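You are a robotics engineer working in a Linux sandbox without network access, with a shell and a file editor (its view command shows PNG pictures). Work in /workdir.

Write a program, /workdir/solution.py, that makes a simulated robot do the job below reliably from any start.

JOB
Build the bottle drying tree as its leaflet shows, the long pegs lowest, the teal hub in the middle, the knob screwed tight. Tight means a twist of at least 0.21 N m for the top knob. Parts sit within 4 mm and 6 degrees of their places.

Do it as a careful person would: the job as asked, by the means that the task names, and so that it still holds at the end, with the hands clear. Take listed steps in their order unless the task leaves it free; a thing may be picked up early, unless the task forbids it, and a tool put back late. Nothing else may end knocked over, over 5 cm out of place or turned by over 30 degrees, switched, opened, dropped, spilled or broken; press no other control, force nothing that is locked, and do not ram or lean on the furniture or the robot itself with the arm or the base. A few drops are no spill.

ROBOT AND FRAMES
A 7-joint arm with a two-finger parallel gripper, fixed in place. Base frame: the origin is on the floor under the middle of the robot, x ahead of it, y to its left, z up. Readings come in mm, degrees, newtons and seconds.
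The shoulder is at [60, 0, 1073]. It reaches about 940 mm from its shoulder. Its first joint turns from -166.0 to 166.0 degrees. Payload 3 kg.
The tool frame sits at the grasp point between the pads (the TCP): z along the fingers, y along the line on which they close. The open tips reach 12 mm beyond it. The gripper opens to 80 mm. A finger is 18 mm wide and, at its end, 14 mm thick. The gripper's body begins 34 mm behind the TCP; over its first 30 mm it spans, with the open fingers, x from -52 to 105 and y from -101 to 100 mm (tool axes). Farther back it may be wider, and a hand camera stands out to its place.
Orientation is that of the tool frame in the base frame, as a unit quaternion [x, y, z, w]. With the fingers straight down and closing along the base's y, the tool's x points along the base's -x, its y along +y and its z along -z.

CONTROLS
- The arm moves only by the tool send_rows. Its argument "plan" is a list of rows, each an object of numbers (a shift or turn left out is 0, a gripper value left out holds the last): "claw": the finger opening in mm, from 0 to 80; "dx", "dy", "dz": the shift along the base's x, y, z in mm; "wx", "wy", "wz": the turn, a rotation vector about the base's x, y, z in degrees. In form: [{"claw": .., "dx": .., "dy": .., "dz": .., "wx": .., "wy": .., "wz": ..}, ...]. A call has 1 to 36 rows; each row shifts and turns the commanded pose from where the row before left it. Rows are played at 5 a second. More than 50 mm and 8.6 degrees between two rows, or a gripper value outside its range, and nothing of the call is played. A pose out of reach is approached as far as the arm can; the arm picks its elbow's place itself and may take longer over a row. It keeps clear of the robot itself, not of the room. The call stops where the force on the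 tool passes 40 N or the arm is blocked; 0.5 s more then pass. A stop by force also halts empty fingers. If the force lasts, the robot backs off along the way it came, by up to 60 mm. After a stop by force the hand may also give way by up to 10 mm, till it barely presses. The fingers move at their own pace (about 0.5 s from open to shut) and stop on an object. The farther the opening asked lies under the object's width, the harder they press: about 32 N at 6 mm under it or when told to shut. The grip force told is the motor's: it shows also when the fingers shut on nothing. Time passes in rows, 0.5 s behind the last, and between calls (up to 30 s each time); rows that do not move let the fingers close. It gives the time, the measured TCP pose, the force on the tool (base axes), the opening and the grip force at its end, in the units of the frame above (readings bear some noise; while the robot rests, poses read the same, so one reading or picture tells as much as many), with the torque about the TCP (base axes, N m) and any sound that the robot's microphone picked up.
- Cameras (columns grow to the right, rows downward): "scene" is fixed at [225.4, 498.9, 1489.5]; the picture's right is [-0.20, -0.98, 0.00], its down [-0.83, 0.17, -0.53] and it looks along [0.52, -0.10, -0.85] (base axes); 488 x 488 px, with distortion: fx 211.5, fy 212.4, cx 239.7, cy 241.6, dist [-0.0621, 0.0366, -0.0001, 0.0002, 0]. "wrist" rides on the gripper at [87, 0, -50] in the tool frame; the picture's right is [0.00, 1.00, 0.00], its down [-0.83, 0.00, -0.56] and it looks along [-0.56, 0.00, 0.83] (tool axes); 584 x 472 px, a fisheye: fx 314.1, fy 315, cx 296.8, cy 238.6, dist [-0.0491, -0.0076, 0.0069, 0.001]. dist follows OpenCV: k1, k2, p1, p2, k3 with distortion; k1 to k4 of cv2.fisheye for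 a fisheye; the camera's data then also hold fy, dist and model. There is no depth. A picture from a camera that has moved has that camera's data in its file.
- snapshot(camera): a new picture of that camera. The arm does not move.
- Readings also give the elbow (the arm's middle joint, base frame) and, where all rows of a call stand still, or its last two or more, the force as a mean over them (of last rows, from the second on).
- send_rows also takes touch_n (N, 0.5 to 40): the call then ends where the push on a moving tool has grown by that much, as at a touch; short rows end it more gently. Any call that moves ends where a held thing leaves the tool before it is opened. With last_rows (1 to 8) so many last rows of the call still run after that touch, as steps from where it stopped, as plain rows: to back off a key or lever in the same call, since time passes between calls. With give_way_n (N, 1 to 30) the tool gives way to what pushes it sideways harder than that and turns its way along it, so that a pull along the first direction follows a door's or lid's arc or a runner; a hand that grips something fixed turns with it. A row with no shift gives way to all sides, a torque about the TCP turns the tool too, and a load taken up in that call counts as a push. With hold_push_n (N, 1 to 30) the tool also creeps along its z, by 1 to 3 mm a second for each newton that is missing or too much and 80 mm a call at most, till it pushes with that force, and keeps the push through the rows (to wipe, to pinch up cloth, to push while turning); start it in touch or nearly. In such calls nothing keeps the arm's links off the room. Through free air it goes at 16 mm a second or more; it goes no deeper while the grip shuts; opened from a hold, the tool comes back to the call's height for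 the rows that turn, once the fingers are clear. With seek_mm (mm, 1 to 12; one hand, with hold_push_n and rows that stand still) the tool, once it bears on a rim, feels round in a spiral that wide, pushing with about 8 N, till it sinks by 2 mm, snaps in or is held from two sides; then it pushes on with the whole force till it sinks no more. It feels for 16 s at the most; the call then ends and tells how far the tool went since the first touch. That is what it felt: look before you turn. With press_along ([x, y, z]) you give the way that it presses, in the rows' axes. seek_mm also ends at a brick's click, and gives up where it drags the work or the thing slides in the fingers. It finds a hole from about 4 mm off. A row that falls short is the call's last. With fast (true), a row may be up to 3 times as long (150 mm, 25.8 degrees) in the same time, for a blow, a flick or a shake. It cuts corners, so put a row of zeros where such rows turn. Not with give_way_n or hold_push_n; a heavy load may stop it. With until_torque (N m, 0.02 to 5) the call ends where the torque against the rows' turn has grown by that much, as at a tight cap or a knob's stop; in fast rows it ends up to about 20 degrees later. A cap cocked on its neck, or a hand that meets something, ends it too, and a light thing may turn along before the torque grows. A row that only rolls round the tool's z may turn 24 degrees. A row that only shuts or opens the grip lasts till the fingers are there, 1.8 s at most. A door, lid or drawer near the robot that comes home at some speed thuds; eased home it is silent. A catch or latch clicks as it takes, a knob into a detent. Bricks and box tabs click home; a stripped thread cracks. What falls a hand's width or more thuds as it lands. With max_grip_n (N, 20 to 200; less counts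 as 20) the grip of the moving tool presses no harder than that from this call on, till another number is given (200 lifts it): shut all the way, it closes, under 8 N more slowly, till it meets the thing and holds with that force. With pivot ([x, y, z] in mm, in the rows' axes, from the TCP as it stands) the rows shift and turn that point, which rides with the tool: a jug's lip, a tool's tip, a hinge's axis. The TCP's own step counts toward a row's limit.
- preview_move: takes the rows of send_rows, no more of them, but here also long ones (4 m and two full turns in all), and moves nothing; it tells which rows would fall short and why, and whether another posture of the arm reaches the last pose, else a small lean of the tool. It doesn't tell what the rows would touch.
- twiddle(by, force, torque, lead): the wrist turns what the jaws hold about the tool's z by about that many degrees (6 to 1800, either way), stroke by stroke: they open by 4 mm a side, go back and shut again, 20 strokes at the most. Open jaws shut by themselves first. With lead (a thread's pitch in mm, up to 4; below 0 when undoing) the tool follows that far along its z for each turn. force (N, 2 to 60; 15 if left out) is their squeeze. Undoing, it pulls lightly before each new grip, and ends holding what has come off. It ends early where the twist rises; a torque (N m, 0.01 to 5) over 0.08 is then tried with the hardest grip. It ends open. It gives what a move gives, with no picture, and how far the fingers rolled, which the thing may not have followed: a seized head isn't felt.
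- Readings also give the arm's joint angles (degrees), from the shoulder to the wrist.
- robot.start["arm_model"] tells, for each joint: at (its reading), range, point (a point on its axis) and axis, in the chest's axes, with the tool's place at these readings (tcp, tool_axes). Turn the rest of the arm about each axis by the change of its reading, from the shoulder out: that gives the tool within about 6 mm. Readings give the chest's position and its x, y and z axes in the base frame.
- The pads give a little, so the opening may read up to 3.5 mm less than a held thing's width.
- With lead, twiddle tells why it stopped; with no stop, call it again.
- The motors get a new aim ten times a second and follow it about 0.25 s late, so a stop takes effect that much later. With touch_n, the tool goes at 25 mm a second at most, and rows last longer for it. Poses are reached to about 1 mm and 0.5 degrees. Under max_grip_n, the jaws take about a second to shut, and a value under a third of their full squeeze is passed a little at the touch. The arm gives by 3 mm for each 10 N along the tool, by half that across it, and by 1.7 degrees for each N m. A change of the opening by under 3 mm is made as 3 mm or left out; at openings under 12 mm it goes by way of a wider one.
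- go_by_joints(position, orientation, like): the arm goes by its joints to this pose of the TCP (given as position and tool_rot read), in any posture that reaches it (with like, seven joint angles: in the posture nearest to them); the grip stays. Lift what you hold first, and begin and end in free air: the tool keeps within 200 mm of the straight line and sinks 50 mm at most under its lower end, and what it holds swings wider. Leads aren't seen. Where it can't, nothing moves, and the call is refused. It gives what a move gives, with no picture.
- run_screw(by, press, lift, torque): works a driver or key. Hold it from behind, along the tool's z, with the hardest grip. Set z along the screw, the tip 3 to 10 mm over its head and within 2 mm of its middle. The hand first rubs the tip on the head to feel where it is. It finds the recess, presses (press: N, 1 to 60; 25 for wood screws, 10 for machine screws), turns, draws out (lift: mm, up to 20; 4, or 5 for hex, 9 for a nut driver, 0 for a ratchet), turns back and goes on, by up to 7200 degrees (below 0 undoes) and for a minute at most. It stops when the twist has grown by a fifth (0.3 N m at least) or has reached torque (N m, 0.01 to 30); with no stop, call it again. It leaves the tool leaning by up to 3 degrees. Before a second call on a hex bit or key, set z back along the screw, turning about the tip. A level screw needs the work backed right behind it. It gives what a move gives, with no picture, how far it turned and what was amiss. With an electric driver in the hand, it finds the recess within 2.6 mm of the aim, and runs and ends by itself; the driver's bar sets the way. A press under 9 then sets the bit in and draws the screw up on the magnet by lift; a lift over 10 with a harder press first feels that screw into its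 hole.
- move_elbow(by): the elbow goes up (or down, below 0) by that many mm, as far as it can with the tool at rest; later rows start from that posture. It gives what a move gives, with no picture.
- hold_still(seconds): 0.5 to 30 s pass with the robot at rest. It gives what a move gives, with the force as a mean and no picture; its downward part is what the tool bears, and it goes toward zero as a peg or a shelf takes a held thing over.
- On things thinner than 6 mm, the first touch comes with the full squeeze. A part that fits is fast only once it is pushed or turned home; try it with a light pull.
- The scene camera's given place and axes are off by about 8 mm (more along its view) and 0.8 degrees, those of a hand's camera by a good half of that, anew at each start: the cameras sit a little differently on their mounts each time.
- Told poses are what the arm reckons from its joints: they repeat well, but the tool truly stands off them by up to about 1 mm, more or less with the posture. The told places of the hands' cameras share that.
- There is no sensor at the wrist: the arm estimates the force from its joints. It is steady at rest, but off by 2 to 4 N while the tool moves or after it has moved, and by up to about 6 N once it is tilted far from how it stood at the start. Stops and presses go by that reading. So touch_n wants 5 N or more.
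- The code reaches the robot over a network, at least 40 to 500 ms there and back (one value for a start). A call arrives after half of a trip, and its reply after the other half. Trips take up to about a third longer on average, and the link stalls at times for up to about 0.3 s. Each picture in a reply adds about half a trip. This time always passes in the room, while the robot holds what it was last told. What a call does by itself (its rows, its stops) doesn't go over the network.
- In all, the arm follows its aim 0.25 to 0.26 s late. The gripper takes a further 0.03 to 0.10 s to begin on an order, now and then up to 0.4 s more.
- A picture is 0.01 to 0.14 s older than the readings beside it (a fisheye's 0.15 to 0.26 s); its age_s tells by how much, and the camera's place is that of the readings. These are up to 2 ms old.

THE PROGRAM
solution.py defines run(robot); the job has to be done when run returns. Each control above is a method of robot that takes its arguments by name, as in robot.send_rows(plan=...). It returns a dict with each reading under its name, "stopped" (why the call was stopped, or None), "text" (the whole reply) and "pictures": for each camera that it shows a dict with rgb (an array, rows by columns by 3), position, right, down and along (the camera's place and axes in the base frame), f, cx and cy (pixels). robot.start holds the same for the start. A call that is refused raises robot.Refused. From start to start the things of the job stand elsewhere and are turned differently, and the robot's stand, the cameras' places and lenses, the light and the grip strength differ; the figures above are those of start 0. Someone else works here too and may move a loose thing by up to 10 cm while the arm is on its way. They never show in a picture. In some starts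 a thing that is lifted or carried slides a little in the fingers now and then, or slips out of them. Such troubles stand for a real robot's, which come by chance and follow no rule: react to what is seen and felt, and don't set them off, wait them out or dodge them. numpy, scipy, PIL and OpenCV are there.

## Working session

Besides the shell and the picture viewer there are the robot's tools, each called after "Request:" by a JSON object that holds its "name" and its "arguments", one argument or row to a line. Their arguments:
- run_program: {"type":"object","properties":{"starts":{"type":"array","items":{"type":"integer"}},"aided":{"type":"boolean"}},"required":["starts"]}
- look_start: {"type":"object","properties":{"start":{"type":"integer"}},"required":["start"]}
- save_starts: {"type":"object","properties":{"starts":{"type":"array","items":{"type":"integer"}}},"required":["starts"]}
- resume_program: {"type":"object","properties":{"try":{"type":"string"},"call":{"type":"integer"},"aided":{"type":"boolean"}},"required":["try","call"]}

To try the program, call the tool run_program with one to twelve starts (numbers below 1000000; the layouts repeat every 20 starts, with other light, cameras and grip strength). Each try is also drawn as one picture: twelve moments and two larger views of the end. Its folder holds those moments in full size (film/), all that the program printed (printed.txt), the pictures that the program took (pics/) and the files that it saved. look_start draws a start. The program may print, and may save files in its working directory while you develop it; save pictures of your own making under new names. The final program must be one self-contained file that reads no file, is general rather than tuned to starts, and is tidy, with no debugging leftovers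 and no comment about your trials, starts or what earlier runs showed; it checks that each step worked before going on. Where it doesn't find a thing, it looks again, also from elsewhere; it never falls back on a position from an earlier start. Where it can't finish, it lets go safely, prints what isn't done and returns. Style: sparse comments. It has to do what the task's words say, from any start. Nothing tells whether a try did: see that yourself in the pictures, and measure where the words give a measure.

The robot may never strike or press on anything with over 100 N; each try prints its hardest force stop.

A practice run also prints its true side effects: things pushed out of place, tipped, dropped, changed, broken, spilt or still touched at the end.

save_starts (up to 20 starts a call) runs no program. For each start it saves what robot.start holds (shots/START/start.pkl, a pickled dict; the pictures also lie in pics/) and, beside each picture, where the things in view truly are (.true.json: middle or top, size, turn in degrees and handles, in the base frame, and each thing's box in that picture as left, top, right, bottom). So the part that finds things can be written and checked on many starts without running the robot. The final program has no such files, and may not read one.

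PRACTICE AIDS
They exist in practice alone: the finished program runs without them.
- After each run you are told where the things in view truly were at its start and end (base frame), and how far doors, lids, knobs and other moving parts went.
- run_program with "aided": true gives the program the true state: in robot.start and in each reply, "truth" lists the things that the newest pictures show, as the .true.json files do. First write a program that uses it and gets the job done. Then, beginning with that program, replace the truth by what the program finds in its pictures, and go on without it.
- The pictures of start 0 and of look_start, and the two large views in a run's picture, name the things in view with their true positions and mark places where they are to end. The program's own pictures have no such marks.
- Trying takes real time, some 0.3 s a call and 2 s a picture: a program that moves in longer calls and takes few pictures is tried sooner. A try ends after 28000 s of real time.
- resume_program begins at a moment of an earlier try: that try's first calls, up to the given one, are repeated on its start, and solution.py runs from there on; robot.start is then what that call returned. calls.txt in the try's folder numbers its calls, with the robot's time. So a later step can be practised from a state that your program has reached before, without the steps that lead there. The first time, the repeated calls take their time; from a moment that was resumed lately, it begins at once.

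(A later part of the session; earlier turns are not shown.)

View /workdir/pics/a.png

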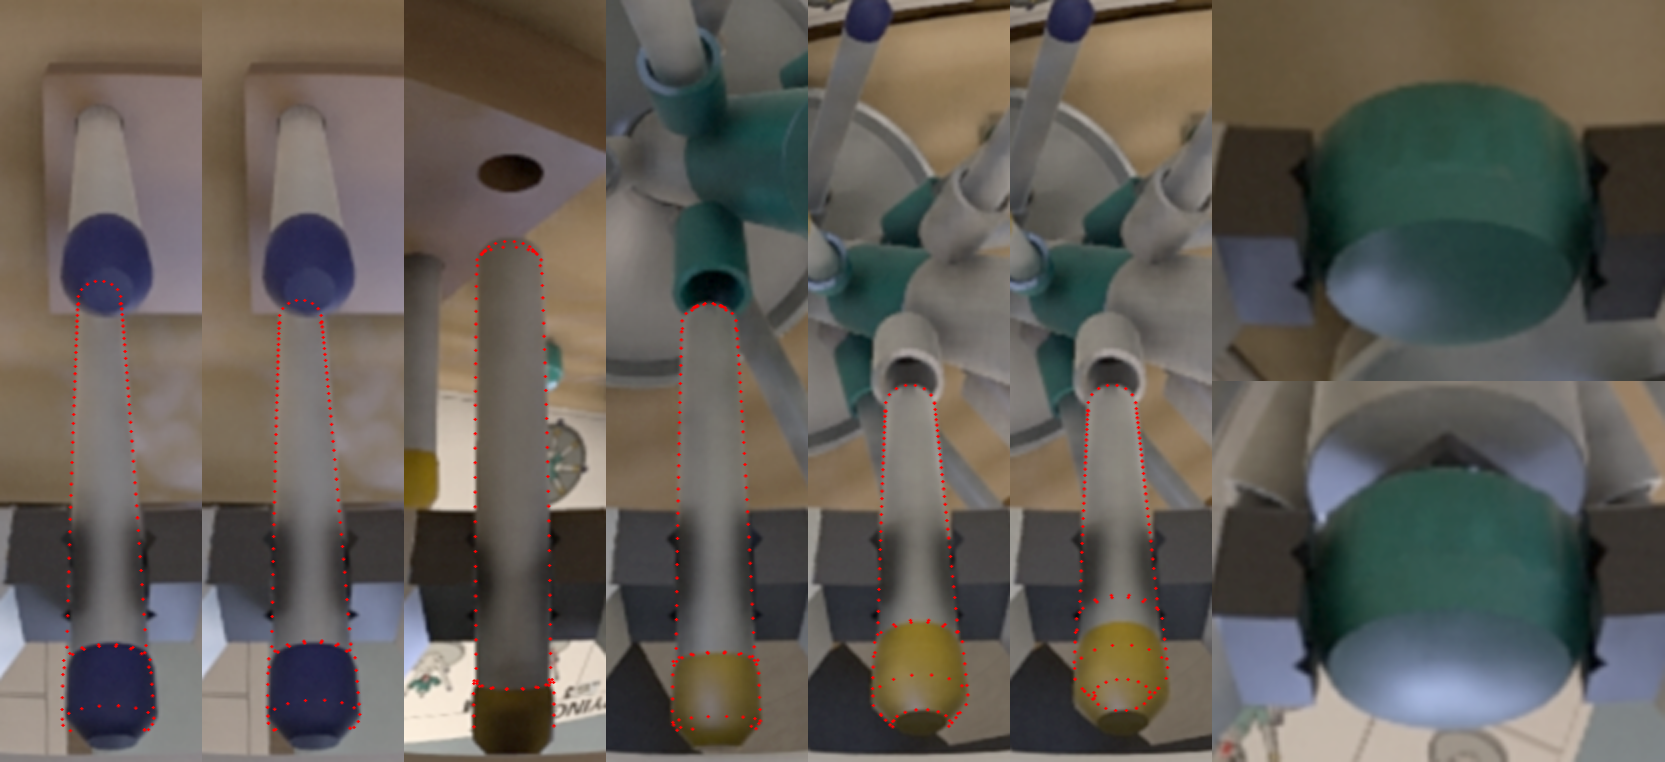

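```bash
cd /workdir && ls && cat build.sh && wc -l src/* && cat src/a_base.py src/b_shapes.py
```

```text
a.txt
b.txt
build.sh
cal.pkl
dev_log.py
dev_survey.py
dv.py
explore_011.py
fit.py
geo.py
lib.py
m1.py
m2.py
m3.py
mv.py
pics
runs
sheet.py
shots
solution.py
src
start0
t1.py
t10.py
t2.py
t3.py
t4.py
t5.py
t6.py
t7.py
t8.py
t9.py
tab.py
w8.py
#!/bin/sh
# build.sh [extra files]: src/*.py -> solution.py (extra files are appended for development only)
cd /workdir && cat src/[a-z]_*.py > lib.py && cat lib.py "$@" > solution.py && python3 -c "import solution"
  150 src/a_base.py
  149 src/b_shapes.py
  154 src/c_vision.py
  146 src/d_arm.py
  162 src/e_finding.py
   91 src/f_planning.py
  214 src/g_job.py
 1066 total
"""Builds the bottle drying tree: hubs onto the post, pegs into their sockets, the knob screwed tight.

Lengths are mm and angles degrees. Poses are 4 x 4 matrices; a part's origin is the middle of its foot
and its z runs along its axis.
"""
import cv2
import numpy as np
from scipy.spatial.distance import cdist
from scipy.spatial.transform import Rotation

X, Y, Z = np.eye(3)

BENCH = 762.0
HUB_RADIUS, HUB_HEIGHT, BORE = 18.0, 52.0, 7.5
SOCKET_LEAN, SOCKET_DEPTH, SOCKET_OUTER, SOCKET_INNER = 35.0, 24.0, 9.5, 7.3
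SOCKET_MOUTH = np.array([39.25, 0.0, 31.0])
PEG_RADIUS, CAP_RADIUS, CAP_LENGTH = 6.0, 6.5, 14.0
KNOB_RADIUS, KNOB_HEIGHT, THREAD_LEAD = 15.0, 22.0, 1.25
DISH_RADIUS, DISH_HEIGHT, COLLAR, POST, POST_HEIGHT, STUD_TOP = 90.0, 20.0, 22.0, 7.0, 173.0, 190.0
RACK_HEIGHT = 25.0
LENGTH = {"white": HUB_HEIGHT, "teal": HUB_HEIGHT, "long": 125.0, "short": 90.0, "knob": KNOB_HEIGHT, "dish": STUD_TOP}
HUBS, PEGS = ("white", "teal"), ("long", "short")
NAME = {"white": "white hub", "teal": "teal hub", "long": "long peg", "short": "short peg", "knob": "knob"}
TIERS = ("white", "long"), ("teal", "short"), ("white", "short")


class Trouble(Exception):
    """A step did not work out."""


# ---------------------------------------------------------------- geometry

def unit(v):
    v = np.asarray(v, float)
    return v / (np.linalg.norm(v, axis=-1, keepdims=True) + 1e-12)


def norm(v):
    return np.linalg.norm(v, axis=-1)


def turn(vector):
    return Rotation.from_rotvec(np.radians(vector)).as_matrix()


def turn_of(matrix):
    return np.degrees(Rotation.from_matrix(matrix).as_rotvec())


def pose(rot=np.eye(3), at=(0, 0, 0)):
    rot, at = np.asarray(rot, float), np.asarray(at, float)
    out = np.zeros(np.broadcast_shapes(rot.shape[:-2], at.shape[:-1]) + (4, 4))
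    out[..., :3, :3], out[..., :3, 3], out[..., 3, 3] = rot, at, 1
    return out


def inverse(t):
    rot = np.swapaxes(t[..., :3, :3], -1, -2)
    return pose(rot, -(rot @ t[..., :3, 3:])[..., 0])


def carry(t, points):
    return points @ np.swapaxes(t[..., :3, :3], -1, -2) + t[..., None, :3, 3]


def shifted(t, by):
    return pose(t[..., :3, :3], t[..., :3, 3] + by)


def spin(angle):
    return pose(turn(np.multiply.outer(angle, Z)))


def angle_between(a, b):
    return np.degrees(np.arccos(np.clip(np.sum(unit(a) * unit(b), -1), -1, 1)))


def heading(v):
    return np.degrees(np.arctan2(v[..., 1], v[..., 0]))


def along(axis, at=(0, 0, 0)):
    axis = unit(axis)
    side = unit(np.cross(Y if abs(axis[1]) < 0.9 else X, axis))
    return pose(np.column_stack([side, np.cross(axis, side), axis]), at)


def fingers_down(yaw, pitch=0.0):
    """The tool's axes with its camera facing the heading yaw and the fingers tipped that way by pitch."""
    return turn(np.multiply.outer(yaw, Z)) @ turn(np.multiply.outer(180 - np.asarray(pitch, float), Y))


def between(a, b, shares):
    shares = np.asarray(shares, float)[:, None]
    rot = turn(shares * turn_of(b[:3, :3] @ a[:3, :3].T)) @ a[:3, :3]
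    return pose(rot, a[:3, 3] + shares * (b[:3, 3] - a[:3, 3]))


def apart(a, b):
    return norm(a[:3, 3] - b[:3, 3]), norm(turn_of(a[:3, :3] @ b[:3, :3].T))


class Kinematics:
    """Joint angles for tool poses, with the elbow kept high."""

    def __init__(self, start):
        model = start["arm_model"]
        chest = pose(np.array(start["chest axes"]).T, start["chest position"])
        self.zero = np.array(model["at"])
        self.low, self.high = np.array(model["range"]).T
        self.points = carry(chest, np.array(model["point"]))
        self.axes = unit(np.array(model["axis"]) @ chest[:3, :3].T)
        self.tool = pose(Rotation.from_quat(start["tool_rot"]).as_matrix(), start["position"])
        self.shoulder = self.points[0]

    def forward(self, q):
        t, points, axes = pose(at=np.zeros((len(q), 3))), [], []
        for i, (point, axis) in enumerate(zip(self.points, self.axes)):
            points.append(carry(t, point[None])[:, 0])
            axes.append(t[:, :3, :3] @ axis)
            rot = turn(np.outer(q[:, i] - self.zero[i], axis))
            t = t @ pose(rot, point - rot @ point)
        return t @ self.tool, np.stack(points, 1), np.stack(axes, 1)

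    def seed(self, tools):
        wrist = tools[:, :3, 3] - 207 * tools[:, :3, 2] - self.shoulder
        q = np.tile([0.0, 10, 0, 115, 0, 55, 0], (len(tools), 1))
        q[:, 0] = heading(wrist)
        facing = self.forward(q)[0]
        relative = Rotation.from_matrix(np.swapaxes(facing[:, :3, :3], 1, 2) @ tools[:, :3, :3]).as_quat()
        roll = np.degrees(2 * np.arctan2(relative[:, 2], relative[:, 3]))
        middle = (self.low[6] + self.high[6]) / 2
        q[:, 6] = (roll - middle + 180) % 360 - 180 + middle
        return q

    def solve(self, tools, q=None, rounds=22):
        """Joint angles, and how many degrees they keep from a limit or an awkward posture (< 0: no good)."""
        q = self.seed(tools) if q is None else np.array(q, float)
        free = [0, 1, 3, 4, 5, 6]
        for _ in range(rounds):
            now, points, axes = self.forward(q)
            miss = np.c_[tools[:, :3, 3] - now[:, :3, 3],
                         np.radians(turn_of(tools[:, :3, :3] @ np.swapaxes(now[:, :3, :3], 1, 2))) * 300]
            jac = np.concatenate([np.cross(axes, now[:, None, :3, 3] - points), axes * 300], 2)[:, free]
            step = np.linalg.solve(jac @ np.swapaxes(jac, 1, 2) + 150 * np.eye(6), jac @ miss[..., None])[..., 0]
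            step = np.degrees(step)
            q[:, free] += step / np.maximum(1, abs(step).max(1, keepdims=True) / 20)
        spare = np.minimum(q - self.low, self.high - q).min(1)
        spare = np.min([spare - 8, q[:, 3] - 42, q[:, 5] - 16, 115 - abs(q[:, 4])], axis=0)
        return q, np.where(norm(miss) < 3, spare, -90.0)


# ---------------------------------------------------------------- shapes

def ring(centre, axis, radius):
    count = int(np.clip(2.5 * radius, 16, 72))
    around = (np.arange(count)[:, None] + 0.5) * 2 * np.pi / count
    x, y = along(axis)[:3, :2].T
    return centre + radius * (np.cos(around) * x + np.sin(around) * y), np.cos(around) * y - np.sin(around) * x


def line(a, b, step=2.5):
    count = int(np.clip(norm(b - a) / step, 3, 36))
    return a + np.outer(np.linspace(0, 1, count + 2)[1:-1], b - a), np.tile(unit(b - a), (count, 1))


def corners(half, z):
    return np.array([[half, half, z], [-half, half, z], [-half, -half, z], [half, -half, z]])


def square(half, z):
    points = corners(half, z)
    return [line(points[i - 1], points[i], 2) for i in range(4)]


def joined(curves):
    return tuple(np.concatenate(column) for column in zip(*curves))


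def socket_pose(kind, number):
    """Where a peg sits when it is home in that socket, in the hub's frame."""
    lean = turn(SOCKET_LEAN * Y)
    return spin(90.0 * number + 45 * (kind == "teal")) @ pose(lean, SOCKET_MOUTH - SOCKET_DEPTH * lean[:, 2])


class Shape:
    """A part's sharp edges, its round bodies (rods: two ends, two radii) and balls that cover it."""

    def __init__(self, edges, rods, solids=(), balls=None):
        self.edges, self.rods = joined(edges), rods
        self.solids = [(a, b, min(radii)) for a, b, *radii in rods] + list(solids)
        self.balls = self.beads(self.solids) if balls is None else balls

    @staticmethod
    def beads(solids):
        return np.array([[*at, r] for a, b, r in solids if norm(b - a) > 0.7 * r for inset in [0.5 * r * unit(b - a)]
                         for at in np.linspace(a + inset, b - inset, int(norm(b - a) / r) + 1)])

    def outline(self, eye):
        curves = [self.edges]
        for a, b, at_a, at_b in self.rods:
            axis = unit(b - a)
            height = (eye - a) @ axis
            out = eye - a - axis * height
            near = (at_a + (at_b - at_a) * height / norm(b - a)) / norm(out)
            for side in (1, -1) if abs(near) < 1 else ():
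                way = near * unit(out) + side * np.sqrt(1 - near ** 2) * np.cross(axis, unit(out))
                curves.append(line(a + at_a * way, b + at_b * way))
        return joined(curves)


def turned_shape(profile):
    """A round part from its (radius, height) profile."""
    rods = [(z0 * Z, z1 * Z, r0, r1) for (r0, z0), (r1, z1) in zip(profile, profile[1:]) if z1 > z0]
    return Shape([ring(z * Z, Z, r) for r, z in profile], rods)


def hub_shape(kind):
    edges = [ring(HUB_HEIGHT * Z, Z, HUB_RADIUS), *square(BORE, HUB_HEIGHT)]
    rods = [(0 * Z, HUB_HEIGHT * Z, HUB_RADIUS, HUB_RADIUS)]
    for number in range(4):
        _, _, axis, foot = socket_pose(kind, number)[:3].T
        mouth = foot + SOCKET_DEPTH * axis
        edges += [ring(mouth, axis, SOCKET_OUTER), ring(mouth, axis, SOCKET_INNER)]
        rods.append((foot, mouth, SOCKET_OUTER, SOCKET_OUTER))
    return Shape(edges, rods)


def peg_shape(kind):
    top = LENGTH[kind]
    return turned_shape([(PEG_RADIUS - 1.5, 0), (PEG_RADIUS, 2), (PEG_RADIUS, top - CAP_LENGTH),
                         (CAP_RADIUS, top - CAP_LENGTH), (CAP_RADIUS, top - 4), (3.8, top)])


def knob_shape():
    return turned_shape([(13, 0), (KNOB_RADIUS, 3), (KNOB_RADIUS, 14), (12.5, KNOB_HEIGHT)])


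def dish_shape():
    edges = [ring(DISH_HEIGHT * Z, Z, DISH_RADIUS), ring(DISH_HEIGHT * Z, Z, DISH_RADIUS - 5), ring(COLLAR * Z, Z, 18.5),
             ring(STUD_TOP * Z, Z, 3), *square(POST, POST_HEIGHT), *square(4.5, POST_HEIGHT + 3),
             *map(line, corners(POST, COLLAR), corners(POST, POST_HEIGHT))]
    stud = ((POST_HEIGHT + 3) * Z, (STUD_TOP - 1) * Z, 4.0, 4.0)
    rim = ring(10 * Z, Z, DISH_RADIUS - 9)[0][::2]
    balls = np.r_[np.c_[rim, np.full(len(rim), 11)], Shape.beads([(0 * Z, POST_HEIGHT * Z, 10.0), stud[:3]])]
    return Shape(edges, [stud], [(0 * Z, POST_HEIGHT * Z, POST)], balls)


SHAPES = {"dish": dish_shape(), "knob": knob_shape(), **{k: hub_shape(k) for k in HUBS}, **{k: peg_shape(k) for k in PEGS}}


def hand_boxes(opening):
    """Fingers (the first four), body, side box, camera and its strut as [low corner, high corner] in tool axes."""
    half = opening / 2
    fingers = [[[-9, half, -10], [9, half + 14, 12]], [[-10, half + 2, -34], [10, half + 26, -10]]]
    mirrored = [[[a[0], -b[1], a[2]], [b[0], -a[1], b[2]]] for a, b in fingers]
    body = [[[-22, -101, -60], [22, 101, -34]], [[-32, -101, -110], [32, 101, -60]], [[-53, -24, -90], [-22, 24, -42]]]
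    return np.array(fingers + mirrored + body + [[[76, -20, -86], [114, 20, -42]], [[32, -9, -102], [90, 9, -60]]], float)


class Part:
    """A thing at a pose; sunk is how much of its foot is hidden in a hole."""

    def __init__(self, kind, place, sunk=0.0):
        self.kind, self.pose, self.sunk, self.shape = kind, place, sunk, SHAPES[kind]

    def placed(self, place):
        return Part(self.kind, place, self.sunk)

    @property
    def at(self):
        return self.pose[:3, 3]

    @property
    def axis(self):
        return self.pose[:3, 2]

    @property
    def top(self):
        return self.at + LENGTH[self.kind] * self.axis

    def balls(self):
        return np.c_[carry(self.pose, self.shape.balls[:, :3]), self.shape.balls[:, 3]]

    def covers(self, points, eye):
        """Which of the points lie behind this part as seen from the eye."""
        back = inverse(self.pose)
        points, eye = carry(back, points), carry(back, eye[None])[0]
        ray, hidden = eye - points, np.zeros(len(points), bool)
        for a, b, radius in self.shape.solids:
            axis = unit(b - a)
            height, climb = (points - a) @ axis, ray @ axis + 1e-9
            start, run = points - a - np.outer(height, axis), ray - np.outer(climb, axis)
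            size, mid = np.sum(run * run, 1) + 1e-9, -np.sum(start * run, 1)
            root = np.sqrt(np.maximum(mid ** 2 - size * (np.sum(start * start, 1) - (radius - 0.3) ** 2), 0))
            ends = np.sort([(0.3 - height) / climb, (norm(b - a) - 0.3 - height) / climb], axis=0)
            enter = np.maximum(np.maximum((mid - root) / size, ends[0]), 0)
            hidden |= np.minimum(np.minimum((mid + root) / size, ends[1]), 1) > enter
        return hidden
```

```bash
cd /workdir && cat src/c_vision.py src/d_arm.py
```

```text
# ---------------------------------------------------------------- pictures

MOUNT = pose(Rotation.from_euler("ZXY", [90, -34.2, 0], degrees=True).as_matrix(), [86.3, 0, -51.1])


def sample(image, pixels):
    flat = pixels.reshape(-1, 2).astype(np.float32)
    grid = np.resize(flat, (len(flat) // 1000 + 1, 1000, 2))
    values = cv2.remap(image, grid, None, cv2.INTER_LINEAR, borderMode=cv2.BORDER_REPLICATE)
    return values.reshape(-1, *image.shape[2:])[:len(flat)].reshape(*pixels.shape[:-1], *image.shape[2:])


def edge_field(image, floor):
    """Edge directions as doubled angles; the length runs from 0 (flat) to 1 (a clear edge)."""
    gx, gy = (cv2.Scharr(image, cv2.CV_32F, *order, scale=1 / 32) for order in ((1, 0), (0, 1)))
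    power = np.sum(gx * gx + gy * gy, -1, keepdims=True)
    return np.stack([np.sum(gx * gx - gy * gy, -1), np.sum(2 * gx * gy, -1)], -1) / (power + floor ** 2)


class View:
    """A picture of the wrist camera. The mount (camera in the tool frame) is shared by all views."""

    def __init__(self, picture, position, opening, mount):
        axes = Rotation.from_matrix(np.column_stack([picture[k] for k in ("right", "down", "along")])).as_matrix()
        self.tool, self.mount = pose(axes @ MOUNT[:3, :3].T, position), mount
        self.focal, self.centre = np.array([picture["f"], picture["fy"]]), np.array([picture["cx"], picture["cy"]])
        self.lens = np.r_[np.array(picture["dist"])[3::-1], 1]
        self.boxes = hand_boxes(opening + 3)[:5]
        self.image = cv2.GaussianBlur(np.asarray(picture["rgb"], np.float32), (0, 0), 0.7)
        self.logs = np.log(self.image + 25)
        self.size = np.array(self.image.shape[1::-1])
        self.grain = max(np.percentile(norm(np.diff(self.logs[40:300, 100:-100], axis=1)), 35), 0.004)
        self.field = edge_field(self.logs, 2 * self.grain)

    @property
    def camera(self):
        return self.tool @ self.mount

    @property
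    def eye(self):
        return self.camera[:3, 3]

    def project(self, points):
        local = (points - self.eye) @ self.camera[:3, :3]
        off = norm(local[..., :2])[..., None] + 1e-9
        angle = np.minimum(np.arctan2(off, local[..., 2:]), 1.5)
        return self.centre + self.focal * local[..., :2] / off * angle * np.polyval(self.lens, angle ** 2)

    def rays(self, pixels):
        flat = (pixels - self.centre) / self.focal
        angle = bent = norm(flat)[..., None]
        for _ in range(5):
            angle = bent / np.polyval(self.lens, angle ** 2)
        return np.concatenate([unit(flat) * np.sin(angle), np.cos(angle)], -1) @ self.camera[:3, :3].T

    def sees(self, points, others=()):
        pixels = self.project(points)
        seen = np.all((pixels > 4) & (pixels < self.size - 5), -1) & (norm(pixels - self.centre) < 322)
        eye = self.mount[:3, 3]
        ray = carry(inverse(self.tool), points) - eye + 1e-9
        for box in self.boxes:
            low, high = (box[0] - eye) / ray, (box[1] - eye) / ray
            enter, leave = np.minimum(low, high).max(1), np.maximum(low, high).min(1)
            seen &= ~((enter < leave) & (leave > 0) & (enter < 0.985))
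        for part in others:
            seen &= ~part.covers(points, self.eye)
        return seen

    def outline(self, part, others=()):
        points, tangents = part.shape.outline(carry(inverse(part.pose), self.eye[None])[0])
        bare = points[:, 2] >= part.sunk - 0.01
        points, tangents = carry(part.pose, points), tangents @ part.pose[:3, :3].T
        seen = bare & self.sees(points, [part, *others])
        return points[seen], tangents[seen]

    def trace(self, points, tangents):
        pixels = self.project(points)
        return pixels, unit(self.project(points + 0.1 * tangents) - pixels)[..., ::-1] * [1, -1]

    def match(self, points, tangents, blur=0):
        """For each point of an outline: near 1 where the picture has an edge that runs the same way."""
        pixels, normal = self.trace(points, tangents)
        field = sample(cv2.GaussianBlur(self.field, (0, 0), blur) if blur else self.field, pixels)
        x, y = np.moveaxis(normal, -1, 0)
        return field[..., 0] * (x * x - y * y) + field[..., 1] * 2 * x * y

    def nearest_edges(self, points, tangents, reach):
        """The way across each outline point, how far (pixels) the edge lies that way, and a weight."""
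        pixels, normal = self.trace(points, tangents)
        steps = np.arange(-reach - 1, reach + 1.01, 0.5)
        across = pixels[:, None] + normal[:, None] * steps[:, None]
        sideways = normal[:, None, ::-1] * [1, -1]
        profile = np.mean([sample(self.image, across + k * sideways) for k in (-1.2, 0, 1.2)], axis=0)
        slope = norm((profile[:, 2:] - profile[:, :-2]) / (profile.mean(1, keepdims=True) + 25))
        left, mid, right, steps = slope[:, :-2], slope[:, 1:-1], slope[:, 2:], steps[2:-2]
        merit = (mid >= left) * (mid > right) * np.sqrt(mid) * np.exp(-0.6 * (steps / reach) ** 2)
        rows, best = np.arange(len(points)), merit.argmax(1)
        left, mid, right = left[rows, best], mid[rows, best], right[rows, best]
        offset = steps[best] + 0.25 * np.clip((left - right) / np.minimum(left - 2 * mid + right, -1e-9), -2, 2)
        return normal, offset, np.clip((mid / self.grain - 1) / 3, 0, 1) * (merit[rows, best] > 0)

    def tint(self, points):
        """Log ratios red to green and blue to green."""
        colour = np.log(sample(self.image, self.project(points)) + 6)
        return colour[..., [0, 2]] - colour[..., [1]]


def support(part, views, others=()):
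    """How well the pictures bear out the part's outline, from 0 to 1."""
    marks = np.concatenate([view.match(*view.outline(part, others)) for view in views])
    return marks.sum() / max(len(marks), 25)


def nudged(frame, change):
    return frame @ pose(turn(change[3:]), change[:3])


def fit(part, views, slack, reaches, others=(), frame=None, expected=None, mount_slack=None):
    """The part moved onto the pictures' edges.

    slack says how far it may shift along and turn about the axes of frame (its own, if none is given) from
    the expected pose. With mount_slack the camera's mount is corrected as well.
    """
    expected = part.pose if expected is None else expected
    frame = expected if frame is None else frame
    inner, mount = inverse(frame) @ expected, views[0].mount.copy()
    offset = inverse(frame) @ part.pose @ inverse(inner)
    change = np.r_[offset[:3, 3], turn_of(offset[:3, :3]), np.zeros(6)]
    prior = np.diag(1 / np.r_[slack, mount_slack or [1e-4] * 6] ** 2)
    for reach in reaches:
        moved = nudged(frame, change[:6])
        part, rows = part.placed(moved @ inner), []
        for view in views:
            points, tangents = view.outline(part, others)
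            if len(points) < 5:
                continue
            normal, miss, weight = view.nearest_edges(points, tangents, reach)
            pixels, camera = view.project(points), view.camera[:3, :3]
            pull = np.stack([np.sum((view.project(points + 0.01 * e) - pixels) * normal, 1) for e in (X, Y, Z)], 1) * 100
            rows.append((np.c_[pull @ frame[:3, :3], np.radians(np.cross(points - moved[:3, 3], pull)) @ frame[:3, :3],
                               -pull @ camera, -np.radians(np.cross(points - view.eye, pull)) @ camera], miss, weight))
        if not rows:
            break
        jac, miss, weight = joined(rows)
        step = np.zeros(12)
        for share in (0.6, 0.4, 0.3, 0.2, 0.2):
            trust = weight / (1 + ((miss - jac @ step) / max(share * reach, 0.4)) ** 2)
            step = np.linalg.solve(prior + jac.T @ (jac * trust[:, None]), jac.T @ (trust * miss) - prior @ change)
        change += step
        if mount_slack:
            views[0].mount[:] = nudged(mount, change[6:])
    return part.placed(nudged(frame, change[:6]) @ inner)


# ---------------------------------------------------------------- moving

class Room:
    """What the hand has to keep clear of."""

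    def __init__(self):
        self.dish = None
        self.back = None
        self.parts = []
        self.racks = np.zeros((0, 4))

    def height_over(self, points, floor):
        """Distance above the floor level and in front of the leaflet, which leans behind the dish."""
        if self.dish is None:
            return points[..., 2] - BENCH - STUD_TOP - 20
        offset = points - self.dish.at
        leaflet = (118 - offset @ self.back) * 0.87 + offset[..., 2] * 0.49
        return np.minimum(offset[..., 2] - floor, leaflet)

    def balls(self, skip=()):
        return np.vstack([self.racks] + [p.balls() for p in [self.dish, *self.parts] if p and p not in skip])

    def clearance(self, tools, joints, opening, held=None, skip=()):
        """Free room round hand, wrist and the held part (given in tool axes) at each pose; at most 40."""
        boxes, balls = hand_boxes(opening), self.balls(skip)
        tips = np.array([[x, y, z] for box in boxes for x in box[:, 0] for y in box[:, 1] for z in box[:, 2]])
        free = self.height_over(carry(tools, tips), np.repeat([-8] * 4 + [5] * 5, 8)).min(1)
        links = np.concatenate([carry(tools, np.outer([-135, -175, -215], Z)),
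                                joints[:, 5:6] + np.array([[0], [0.2], [0.4]]) * (joints[:, 3:4] - joints[:, 5:6])], 1)
        round_bits = [(links, np.array([52, 55, 55, 75, 75, 75]))]
        if held:
            round_bits.append((carry(tools, held.balls()[:, :3]), held.balls()[:, 3]))
        for centres, radii in round_bits:
            free = np.minimum(free, (self.height_over(centres, 0) - radii).min(1))
            for centre, radius in zip(np.swapaxes(centres, 0, 1), radii):
                free = np.minimum(free, (cdist(centre, balls[:, :3]) - balls[:, 3] - radius).min(1, initial=40))
        near = cdist(tools[:, :3, 3], balls[:, :3]).min(0) < 220
        local = carry(inverse(tools), balls[near, :3]).astype(np.float32)
        for low, high in boxes.astype(np.float32):
            outside = np.maximum(np.maximum(low - local, local - high), 0)
            free = np.minimum(free, (np.sqrt(np.einsum("...i,...i", outside, outside)) - balls[near, 3]).min(1, initial=40))
        return free


class Arm:
    def __init__(self, robot, room):
        self.robot, self.room, self.kinematics = robot, room, Kinematics(robot.start)
        self.mount = MOUNT.copy()
        self.held = None
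        self.read(robot.start)

    def read(self, reply):
        self.reply = reply
        self.tool = pose(Rotation.from_quat(reply["tool_rot"]).as_matrix(), reply["position"])
        self.gap, self.joints = reply["finger_gap"], np.array(reply["joint angles"])
        return reply

    def view(self):
        picture = self.robot.snapshot(camera="wrist")["pictures"]["wrist"]
        view = View(picture, self.tool[:3, 3], self.gap, self.mount)
        self.tool = view.tool
        return view

    def rate(self, tools, opening, held=None, skip=(), q=None):
        """Joint angles, spare degrees and clearance for each pose."""
        q, spare = self.kinematics.solve(tools, q)
        free, good = np.full(len(tools), -50.0), spare > 0
        if good.any():
            free[good] = self.room.clearance(tools[good], self.kinematics.forward(q[good])[1], opening, held, skip)
        return q, spare, free

    def follow(self, path, claw=None, **options):
        """Plays the poses as rows. Returns why it stopped, or None."""
        before = np.concatenate([self.tool[None], path[:-1]])
        moves = np.c_[path[:, :3, 3] - before[:, :3, 3], turn_of(path[:, :3, :3] @ np.swapaxes(before[:, :3, :3], 1, 2))]
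        rows = [dict(zip(("dx", "dy", "dz", "wx", "wy", "wz"), move.tolist())) for move in moves]
        if claw is not None:
            rows[0]["claw"] = float(claw)
        for first in range(0, len(rows), 36):
            if self.read(self.robot.send_rows(plan=rows[first:first + 36], **options))["stopped"]:
                return self.reply["stopped"]
        return None

    @staticmethod
    def paced(path, step):
        """The way through these poses in rows that start and end gently."""
        cost = np.cumsum([0] + [max(d / step, a / 7, 1e-6) for d, a in map(apart, path, path[1:])])
        count = int(cost[-1]) + 1
        speed = np.minimum(1, np.minimum(np.arange(count + 2) + 1, np.arange(count + 2, 0, -1)) / 2.5)
        marks = np.interp(np.cumsum(speed) / speed.sum() * cost[-1], cost, np.arange(len(path)))
        legs = np.minimum(marks.astype(int), len(path) - 2)
        return np.array([between(path[i], path[i + 1], [m - i])[0] for i, m in zip(legs, marks)] + [path[-1]])

    def move(self, *goals, step=25, claw=None, **options):
        return self.follow(self.paced([self.tool, *goals], step), claw, **options)

    def grip(self, opening, **options):
        self.follow(self.tool[None], opening, **options)

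    def route(self, goal, opening):
        """The lowest way to the goal that keeps clear of everything, or else the roomiest."""
        best, shares = (-np.inf, None), np.linspace(0, 1, 30)[:, None]
        lowest = min(self.tool[2, 3], goal[2, 3])
        for rise, draw_in in [(rise, draw_in) for rise in (0, 50, 100, 150, 200, 260, 330) for draw_in in (0, 0.15)]:
            ends = np.array([shifted(t, max(lowest + rise - t[2, 3], 0) * Z
                                     + draw_in * (self.kinematics.shoulder - t[:3, 3]) * [1, 1, 0]) for t in (self.tool, goal)])
            q = self.kinematics.seed(ends)
            q[0] = self.joints * [1, 1, 0, 1, 1, 1, 1]
            q = self.kinematics.solve(ends, q)[0]
            swing = q[0] + shares * (q[1] - q[0])
            path = np.concatenate([between(self.tool, ends[0], shares[:-1:3, 0]), self.kinematics.forward(swing)[0],
                                   between(ends[1], goal, shares[2::3, 0])])
            q, spare = self.kinematics.solve(path, np.r_[[q[0]] * 10, swing, [q[1]] * 10], 8)
            free = self.room.clearance(path, self.kinematics.forward(q)[1], opening, self.held)
            wanted = np.minimum(25, np.min([free[i] - 1 + 0.15 * norm(path[:, :3, 3] - path[i, :3, 3]) for i in (0, -1)], 0))
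            merit = min((free - wanted).min(), (spare - min(spare[0], spare[-1], 0) + 3).min())
            if merit >= 0:
                return path
            best = max(best, (merit, path), key=lambda pair: pair[0])
        if best[0] < -12:
            raise Trouble("no clear way for the arm")
        return best[1]

    def travel(self, goal, claw=None):
        if abs(self.joints[2]) > 20:
            self.read(self.robot.move_elbow(by=150))
        path = self.route(goal, self.gap if claw is None else max(claw, self.gap))
        stopped = self.follow(self.paced(list(path), 32), claw)
        if not stopped and apart(self.tool, goal) > (2, 0):
            stopped = self.move(goal)
        return stopped

    def look_at(self, target, distance, yaw, pitch=0.0):
        """A view of the target, from as near to the wished direction as the arm can get."""
        wishes = np.array([(y, p, d) for y in range(-90, 91, 15) for p in range(-45, 31, 7) for d in (1, 1.2, 1.5)], float)
        rot = fingers_down(yaw + wishes[:, 0], pitch + 3 + wishes[:, 1])
        tools = pose(rot, target - rot @ self.mount[:3, 3] - distance * wishes[:, 2:] * (rot @ self.mount[:3, 2]))
        _, spare, free = self.rate(tools, 80, self.held)
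        cost = abs(wishes[:, 0]) / 2 + abs(wishes[:, 1] + 3) + 50 * wishes[:, 2] + np.maximum(12 - spare, 0)
        cost[(spare < 0) | (free < 20)] = np.inf
        if np.isinf(cost.min()):
            raise Trouble("no place to look from")
        self.travel(tools[cost.argmin()], None if self.held else 80)
        return self.view()
```

```bash
cd /workdir && cat src/e_finding.py src/f_planning.py
```

```text
# ---------------------------------------------------------------- finding things

STANDING = [6, 6, 0.4, 0.1, 0.1, 8]


def level_grid(middle, half_size, height, cell):
    steps = np.arange(-half_size, half_size, cell)
    x, y = np.meshgrid(middle[0] + steps, middle[1] + steps)
    return np.dstack([x, y, np.full_like(x, height)])


def peaks(score, grid, count, spacing):
    score, found = score.copy(), []
    while len(found) < count and score.max() > 0:
        best = np.unravel_index(score.argmax(), score.shape)
        found.append((grid[best], score[best]))
        score[norm(grid - grid[best]) < spacing] = 0
    return found


def seen_on(view, grid):
    coarse = grid[::4, ::4]
    seen = view.sees(coarse.reshape(-1, 3)).reshape(coarse.shape[:2])
    return cv2.resize(seen.astype(np.float32), grid.shape[1::-1], interpolation=cv2.INTER_NEAREST)


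def ring_score(views, grid, radius, width):
    """How much each place of a level grid looks like the middle of a circle."""
    cell = norm(grid[0, 1] - grid[0, 0])
    x, y = np.moveaxis(level_grid((0, 0), cell * (int((radius + 3 * width) / cell) + 0.5), 0, cell), -1, 0)[:2] + cell / 2
    band = np.exp(-0.5 * ((np.hypot(x, y) - radius) / width) ** 2)
    band, double = band / band.sum(), 2 * np.arctan2(y, x)
    total, weight = 0, 0.4
    for view in views:
        seen = seen_on(view, grid) * np.minimum(1, (330 / norm(grid - view.eye)) ** 2)
        field = edge_field(sample(view.logs, view.project(grid)), 2.5 * view.grain) * seen[..., None]
        total = total + sum(cv2.filter2D(field[..., i], -1, band * f(double)) for i, f in enumerate((np.cos, np.sin)))
        weight = weight + cv2.filter2D(seen, -1, band)
    return total / weight


def best_of(part, places, views, others=(), weights=1.0):
    """Among poses near the part's own, the one whose outline suits the pictures best, and its score."""
    score, moves = np.zeros(len(places)), places @ inverse(part.pose)
    for view in views:
        points, tangents = view.outline(part, others)
        if len(points):
            score += view.match(carry(moves, points), tangents @ np.swapaxes(moves[:, :3, :3], 1, 2), 1.2).sum(1)
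    score = np.maximum(score, 1) * weights
    return part.placed(places[score.argmax()]), score.max()


def lattice(*axes):
    return np.stack(np.meshgrid(*axes, indexing="ij"), -1).reshape(-1, len(axes)).astype(float)


def settle(part, views, others=(), yaws=(0,), reach=4):
    """An upright part fitted near where it is thought to be."""
    steps = np.linspace(-reach, reach, 2 * int(reach / 1.5) + 1)
    tries = [best_of(turned, shifted(turned.pose, lattice(steps, steps, [0])), views, others)
             for yaw in yaws for turned in [part.placed(part.pose @ spin(yaw))]]
    return fit(max(tries, key=lambda pair: pair[1])[0], views, STANDING, (4, 3, 2, 2), others)


def find_dish(view, middle):
    grid = level_grid(middle, 420, BENCH + DISH_HEIGHT, 2)
    for at, score in peaks(ring_score([view], grid, DISH_RADIUS - 2, 2.5), grid, 1, 50):
        if score > 0.28:
            return Part("dish", pose(at=at - DISH_HEIGHT * Z))
    return None


def calibrate(dish, views):
    """Corrects the camera's mount and the dish's pose together, from views all round the post."""
    mount, results = views[0].mount, []
    for yaw in range(0, 90, 30):
        mount[:] = MOUNT
        found = Part("dish", shifted(spin(yaw), dish.at))
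        for reaches, slack in (((14, 12, 10, 8, 6), [10, 10, 0.5, 0.02, 0.02, 30]), ((5, 4, 3, 3, 2, 2), STANDING)):
            found = fit(Part("dish", shifted(spin(heading(found.pose[:3, 0])), found.at * [1, 1, 0] + BENCH * Z)),
                        views, slack, reaches, mount_slack=[6, 6, 6, 0.6, 0.6, 0.6])
        results.append((support(found, views), found, mount.copy()))
    quality, found, mount[:] = max(results, key=lambda result: result[0])
    return found, quality


def board_tint(views, dish):
    spots = np.vstack([ring(dish.at, Z, radius)[0] for radius in (100, 110, 120, 135, 150)])
    return np.median(np.vstack([view.tint(spots[view.sees(spots)]) for view in views]), 0)


def colour_share(kind, views, points, board, seen):
    """The share of the views in which each point has the colour of that kind of part (a peg's cap)."""
    total = weight = 0
    for view, counts in zip(views, seen):
        red, blue = np.moveaxis(view.tint(points) - board, -1, 0)
        strength = {"long": blue - 0.45, "short": -blue - 0.25, "white": np.minimum(blue + 0.02, red + 0.55)}
        total = total + counts * np.clip(strength.get(kind, -red - 0.35) / 0.25, 0, 1)
        weight = weight + counts
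    return total / np.maximum(weight, 1e-3)


def coloured(part, views, board, others=()):
    """How much of a part's top has the colour it should have."""
    inset = {"white": 13, "teal": 13, "knob": 8}.get(part.kind, 2)
    points = ring(part.top - (6 * part.axis if part.kind in PEGS else 0), part.axis, inset)[0]
    return colour_share(part.kind, views, points, board, [view.sees(points, others) for view in views]).mean()


def colour_spots(kind, views, grid, board, radius, count):
    seen = [seen_on(view, grid) * (330 / norm(grid - view.eye)) ** 2 for view in views]
    share = (colour_share(kind, views, grid, board, seen) ** 2).astype(np.float32)
    size = radius / norm(grid[0, 1] - grid[0, 0])
    return peaks(cv2.GaussianBlur(share, (0, 0), size / 2) - cv2.GaussianBlur(share, (0, 0), 1.5 * size), grid, count, 20)


def is_there(part, views, board, others=()):
    return support(part, views, others) > (0.22 if part.kind in PEGS else 0.38) and coloured(part, views, board, others) > 0.45


def find_standing(kind, views, room, board):
    """Upright parts of a kind that stand apart from those the room knows, the clearest first."""
    height = LENGTH[kind] - {"knob": 8, "long": 6, "short": 6}.get(kind, 0)
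    grid = level_grid(room.dish.at - 50 * room.back, 460, BENCH + height, 2)
    if kind in HUBS:
        spots = peaks(ring_score(views, grid, HUB_RADIUS, 1.5), grid, 8, 20)
    else:
        spots = colour_spots(kind, views, grid, board, KNOB_RADIUS if kind == "knob" else CAP_RADIUS, 14)
    found = []
    for top, score in spots:
        part = Part(kind, pose(at=top - height * Z), RACK_HEIGHT * (kind in PEGS))
        taken = np.vstack([other.balls() for other in [room.dish, *room.parts, *found]])
        crowded = (norm(taken[:, :3] - top) - taken[:, 3]).min() < (6 if kind in PEGS else 12)
        near = sorted((view for view in views if view.sees(top[None])[0]), key=lambda view: norm(view.eye - top))[:3]
        if score < (0.25 if kind in HUBS else 0.42) or crowded or not near or room.height_over(part.at, -99) < 0:
            continue
        part = settle(part, near, yaws=range(0, 90, 8) if kind in HUBS else (0,))
        if is_there(part, near, board):
            found.append(part)
    return found


def find_in_hand(held, view, board):
    """The held part (in tool axes) where the picture shows it now, or None."""
    part, results = held.placed(view.tool @ held.pose), []
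    down, across, swing = lattice(np.arange(-4, 40, 1.5), np.arange(-9, 9.1, 1.5), np.arange(-18, 18.1, 2)).T
    slid = pose(at=np.outer(-down, held.axis) + np.outer(across, np.cross(Y, held.axis)))
    places = view.tool @ pose(turn(np.outer(swing, Y))) @ slid @ held.pose
    weights = np.exp(-(across / 14) ** 2 - (swing / 40) ** 2)
    if held.kind in PEGS:
        caps = carry(places, np.outer(LENGTH[held.kind] - np.array([0, 5, 10, 27]), Z))
        share = colour_share(held.kind, [view], caps, board, [1.0])
        weights *= 0.1 + share[:, 1:3].min(1) * (1 - 0.7 * share[:, 3])
    for start, slack, bonus in ((part, [1.5, 0.7, 1.5, 0.5, 1, 1], 0.04),
                                (best_of(part, places, [view], weights=weights)[0], [3, 0.7, 3, 0.5, 3, 2], 0)):
        found = fit(start, [view], slack, (5, 4, 3, 2, 2), frame=view.tool)
        if coloured(found, [view], board) > 0.4:
            results.append((support(found, [view]) + bonus, found))
    quality, found = max(results, key=lambda result: result[0], default=(0, None))
    return found.placed(inverse(view.tool) @ found.pose) if quality > 0.3 else None


# ---------------------------------------------------------------- choosing grips

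WIDTH = {"white": 2 * HUB_RADIUS, "teal": 2 * HUB_RADIUS, "long": 2 * PEG_RADIUS, "short": 2 * PEG_RADIUS,
         "knob": 2 * KNOB_RADIUS}
STAND_OFF, LIFT, HOVER = 50.0, 45.0, 10.0


def open_width(kind):
    return WIDTH[kind] + 22


def backed(tools, by=STAND_OFF):
    return shifted(tools, -by * tools[..., :3, 2])


def symmetries(kind):
    return spin(np.arange(0.0, 360, 90 if kind in HUBS else 15))


def grips_for(kind, upright=False):
    """Tool poses in the part's frame, each with a cost."""
    if kind in HUBS:
        options = [(0, 9, 0), (0, 3, 15), (20, 8, 6), (-20, 8, 6), (-38, 10, 10), (-57, 14, 4)]
    elif kind == "knob":
        options = [(0, 7.5, 0)] + [(pitch, 6, 10) for pitch in (-35, -20, 15) if not upright]
    else:
        options = [(pitch, min(34, (28 - 6.5 * abs(np.sin(np.radians(pitch)))) / np.cos(np.radians(pitch))) - less,
                    abs(pitch + 10) / 8 + 25 * (-70 < pitch < -45) + 2 * less)
                   for pitch in (-62, -50, -42, -32, -20, -10, 0, 12, 24, 36, 48) for less in (0, 5)]
    between_sockets = 45 * (kind == "white")
    return [(pose(fingers_down(between_sockets, pitch), (LENGTH[kind] - depth) * Z), cost) for pitch, depth, cost in options]


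def effort(arm, stations, opening, skip=()):
    """Joint angles at the first of the stations, and a cost for passing them all (inf: impossible)."""
    q, spare, free = arm.rate(stations[0], opening, skip=skip)
    for tools in stations[1:]:
        good = (spare > 0) & (free > 2)
        if good.any():
            _, also_spare, also_free = arm.rate(tools[good], opening, skip=skip, q=q[good])
            spare[good], free[good] = np.minimum(spare[good], also_spare), np.minimum(free[good], also_free)
    cost = 30 * np.exp(-np.maximum(spare, 0) / 8) + 60 * np.exp(-np.maximum(free - 2, 0) / 4)
    return q, np.where((spare > 0) & (free > 2), cost, np.inf)


class Seat:
    """Where a part belongs. It goes in along its z from a point entry higher, and may be let go at one of the stops."""

    def __init__(self, kind, place, entry, stops=(0.0,)):
        self.kind, self.pose, self.entry, self.stops = kind, place, entry, np.array(stops, float)

    def ways_in(self, arm, grip):
        """For each turn of the part: its pose when home, the stop to let go at, joint angles and cost."""
        homes = self.pose @ symmetries(self.kind)
        axis, tools = self.pose[:3, 2], np.repeat(homes @ grip, len(self.stops), 0)
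        last = shifted(tools, np.outer(np.tile(self.stops, len(homes)), axis))
        hover = shifted(tools, (self.entry + HOVER) * axis)
        halfway = shifted(last, (hover - last)[:, :3, 3] / 2)
        q, cost = effort(arm, [last, hover, halfway, backed(last), backed(last, 25)], open_width(self.kind) + 8)
        cost, turns = cost.reshape(len(homes), -1), np.arange(len(homes))
        first = np.isfinite(cost).argmax(1)
        cost = np.minimum(cost[turns, first], cost[turns, np.minimum(first + 2, len(self.stops) - 1)] + 5)
        return homes, self.stops[first], q[turns * len(self.stops) + first], cost + 0.5 * self.stops[first]


def ways_to_take(arm, part, grip):
    places = part.pose @ symmetries(part.kind)
    tools = places @ grip
    stations = [tools, backed(tools), backed(tools, 22), shifted(tools, LIFT * Z)]
    q, cost = effort(arm, stations, open_width(part.kind), [part])
    return places, q, cost + 0.01 * abs(q - arm.joints).sum(1)


def choose(arm, parts, seats, upright=False):
    """The hardest seat, with the part, its turned pose and the grip that fill it most easily."""
    best = {}
    for grip, liking in grips_for(seats[0].kind, upright):
        ins = {seat: seat.ways_in(arm, grip)[2:] for seat in seats}
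        if all(np.isinf(cost).all() for _, cost in ins.values()):
            continue
        for part in parts:
            places, q_take, take = ways_to_take(arm, part, grip)
            for seat, (q_put, put) in ins.items():
                cost = liking + take + (put + 0.03 * abs(q_take[:, None] - q_put).sum(2)).min(1)
                if cost.min() < best.get(seat, [np.inf])[0]:
                    best[seat] = cost.min(), seat, part, places[cost.argmin()], grip
    if not best:
        raise Trouble(f"no way to take a {NAME[seats[0].kind]} to its place")
    return max(best.values(), key=lambda plan: plan[0])
```

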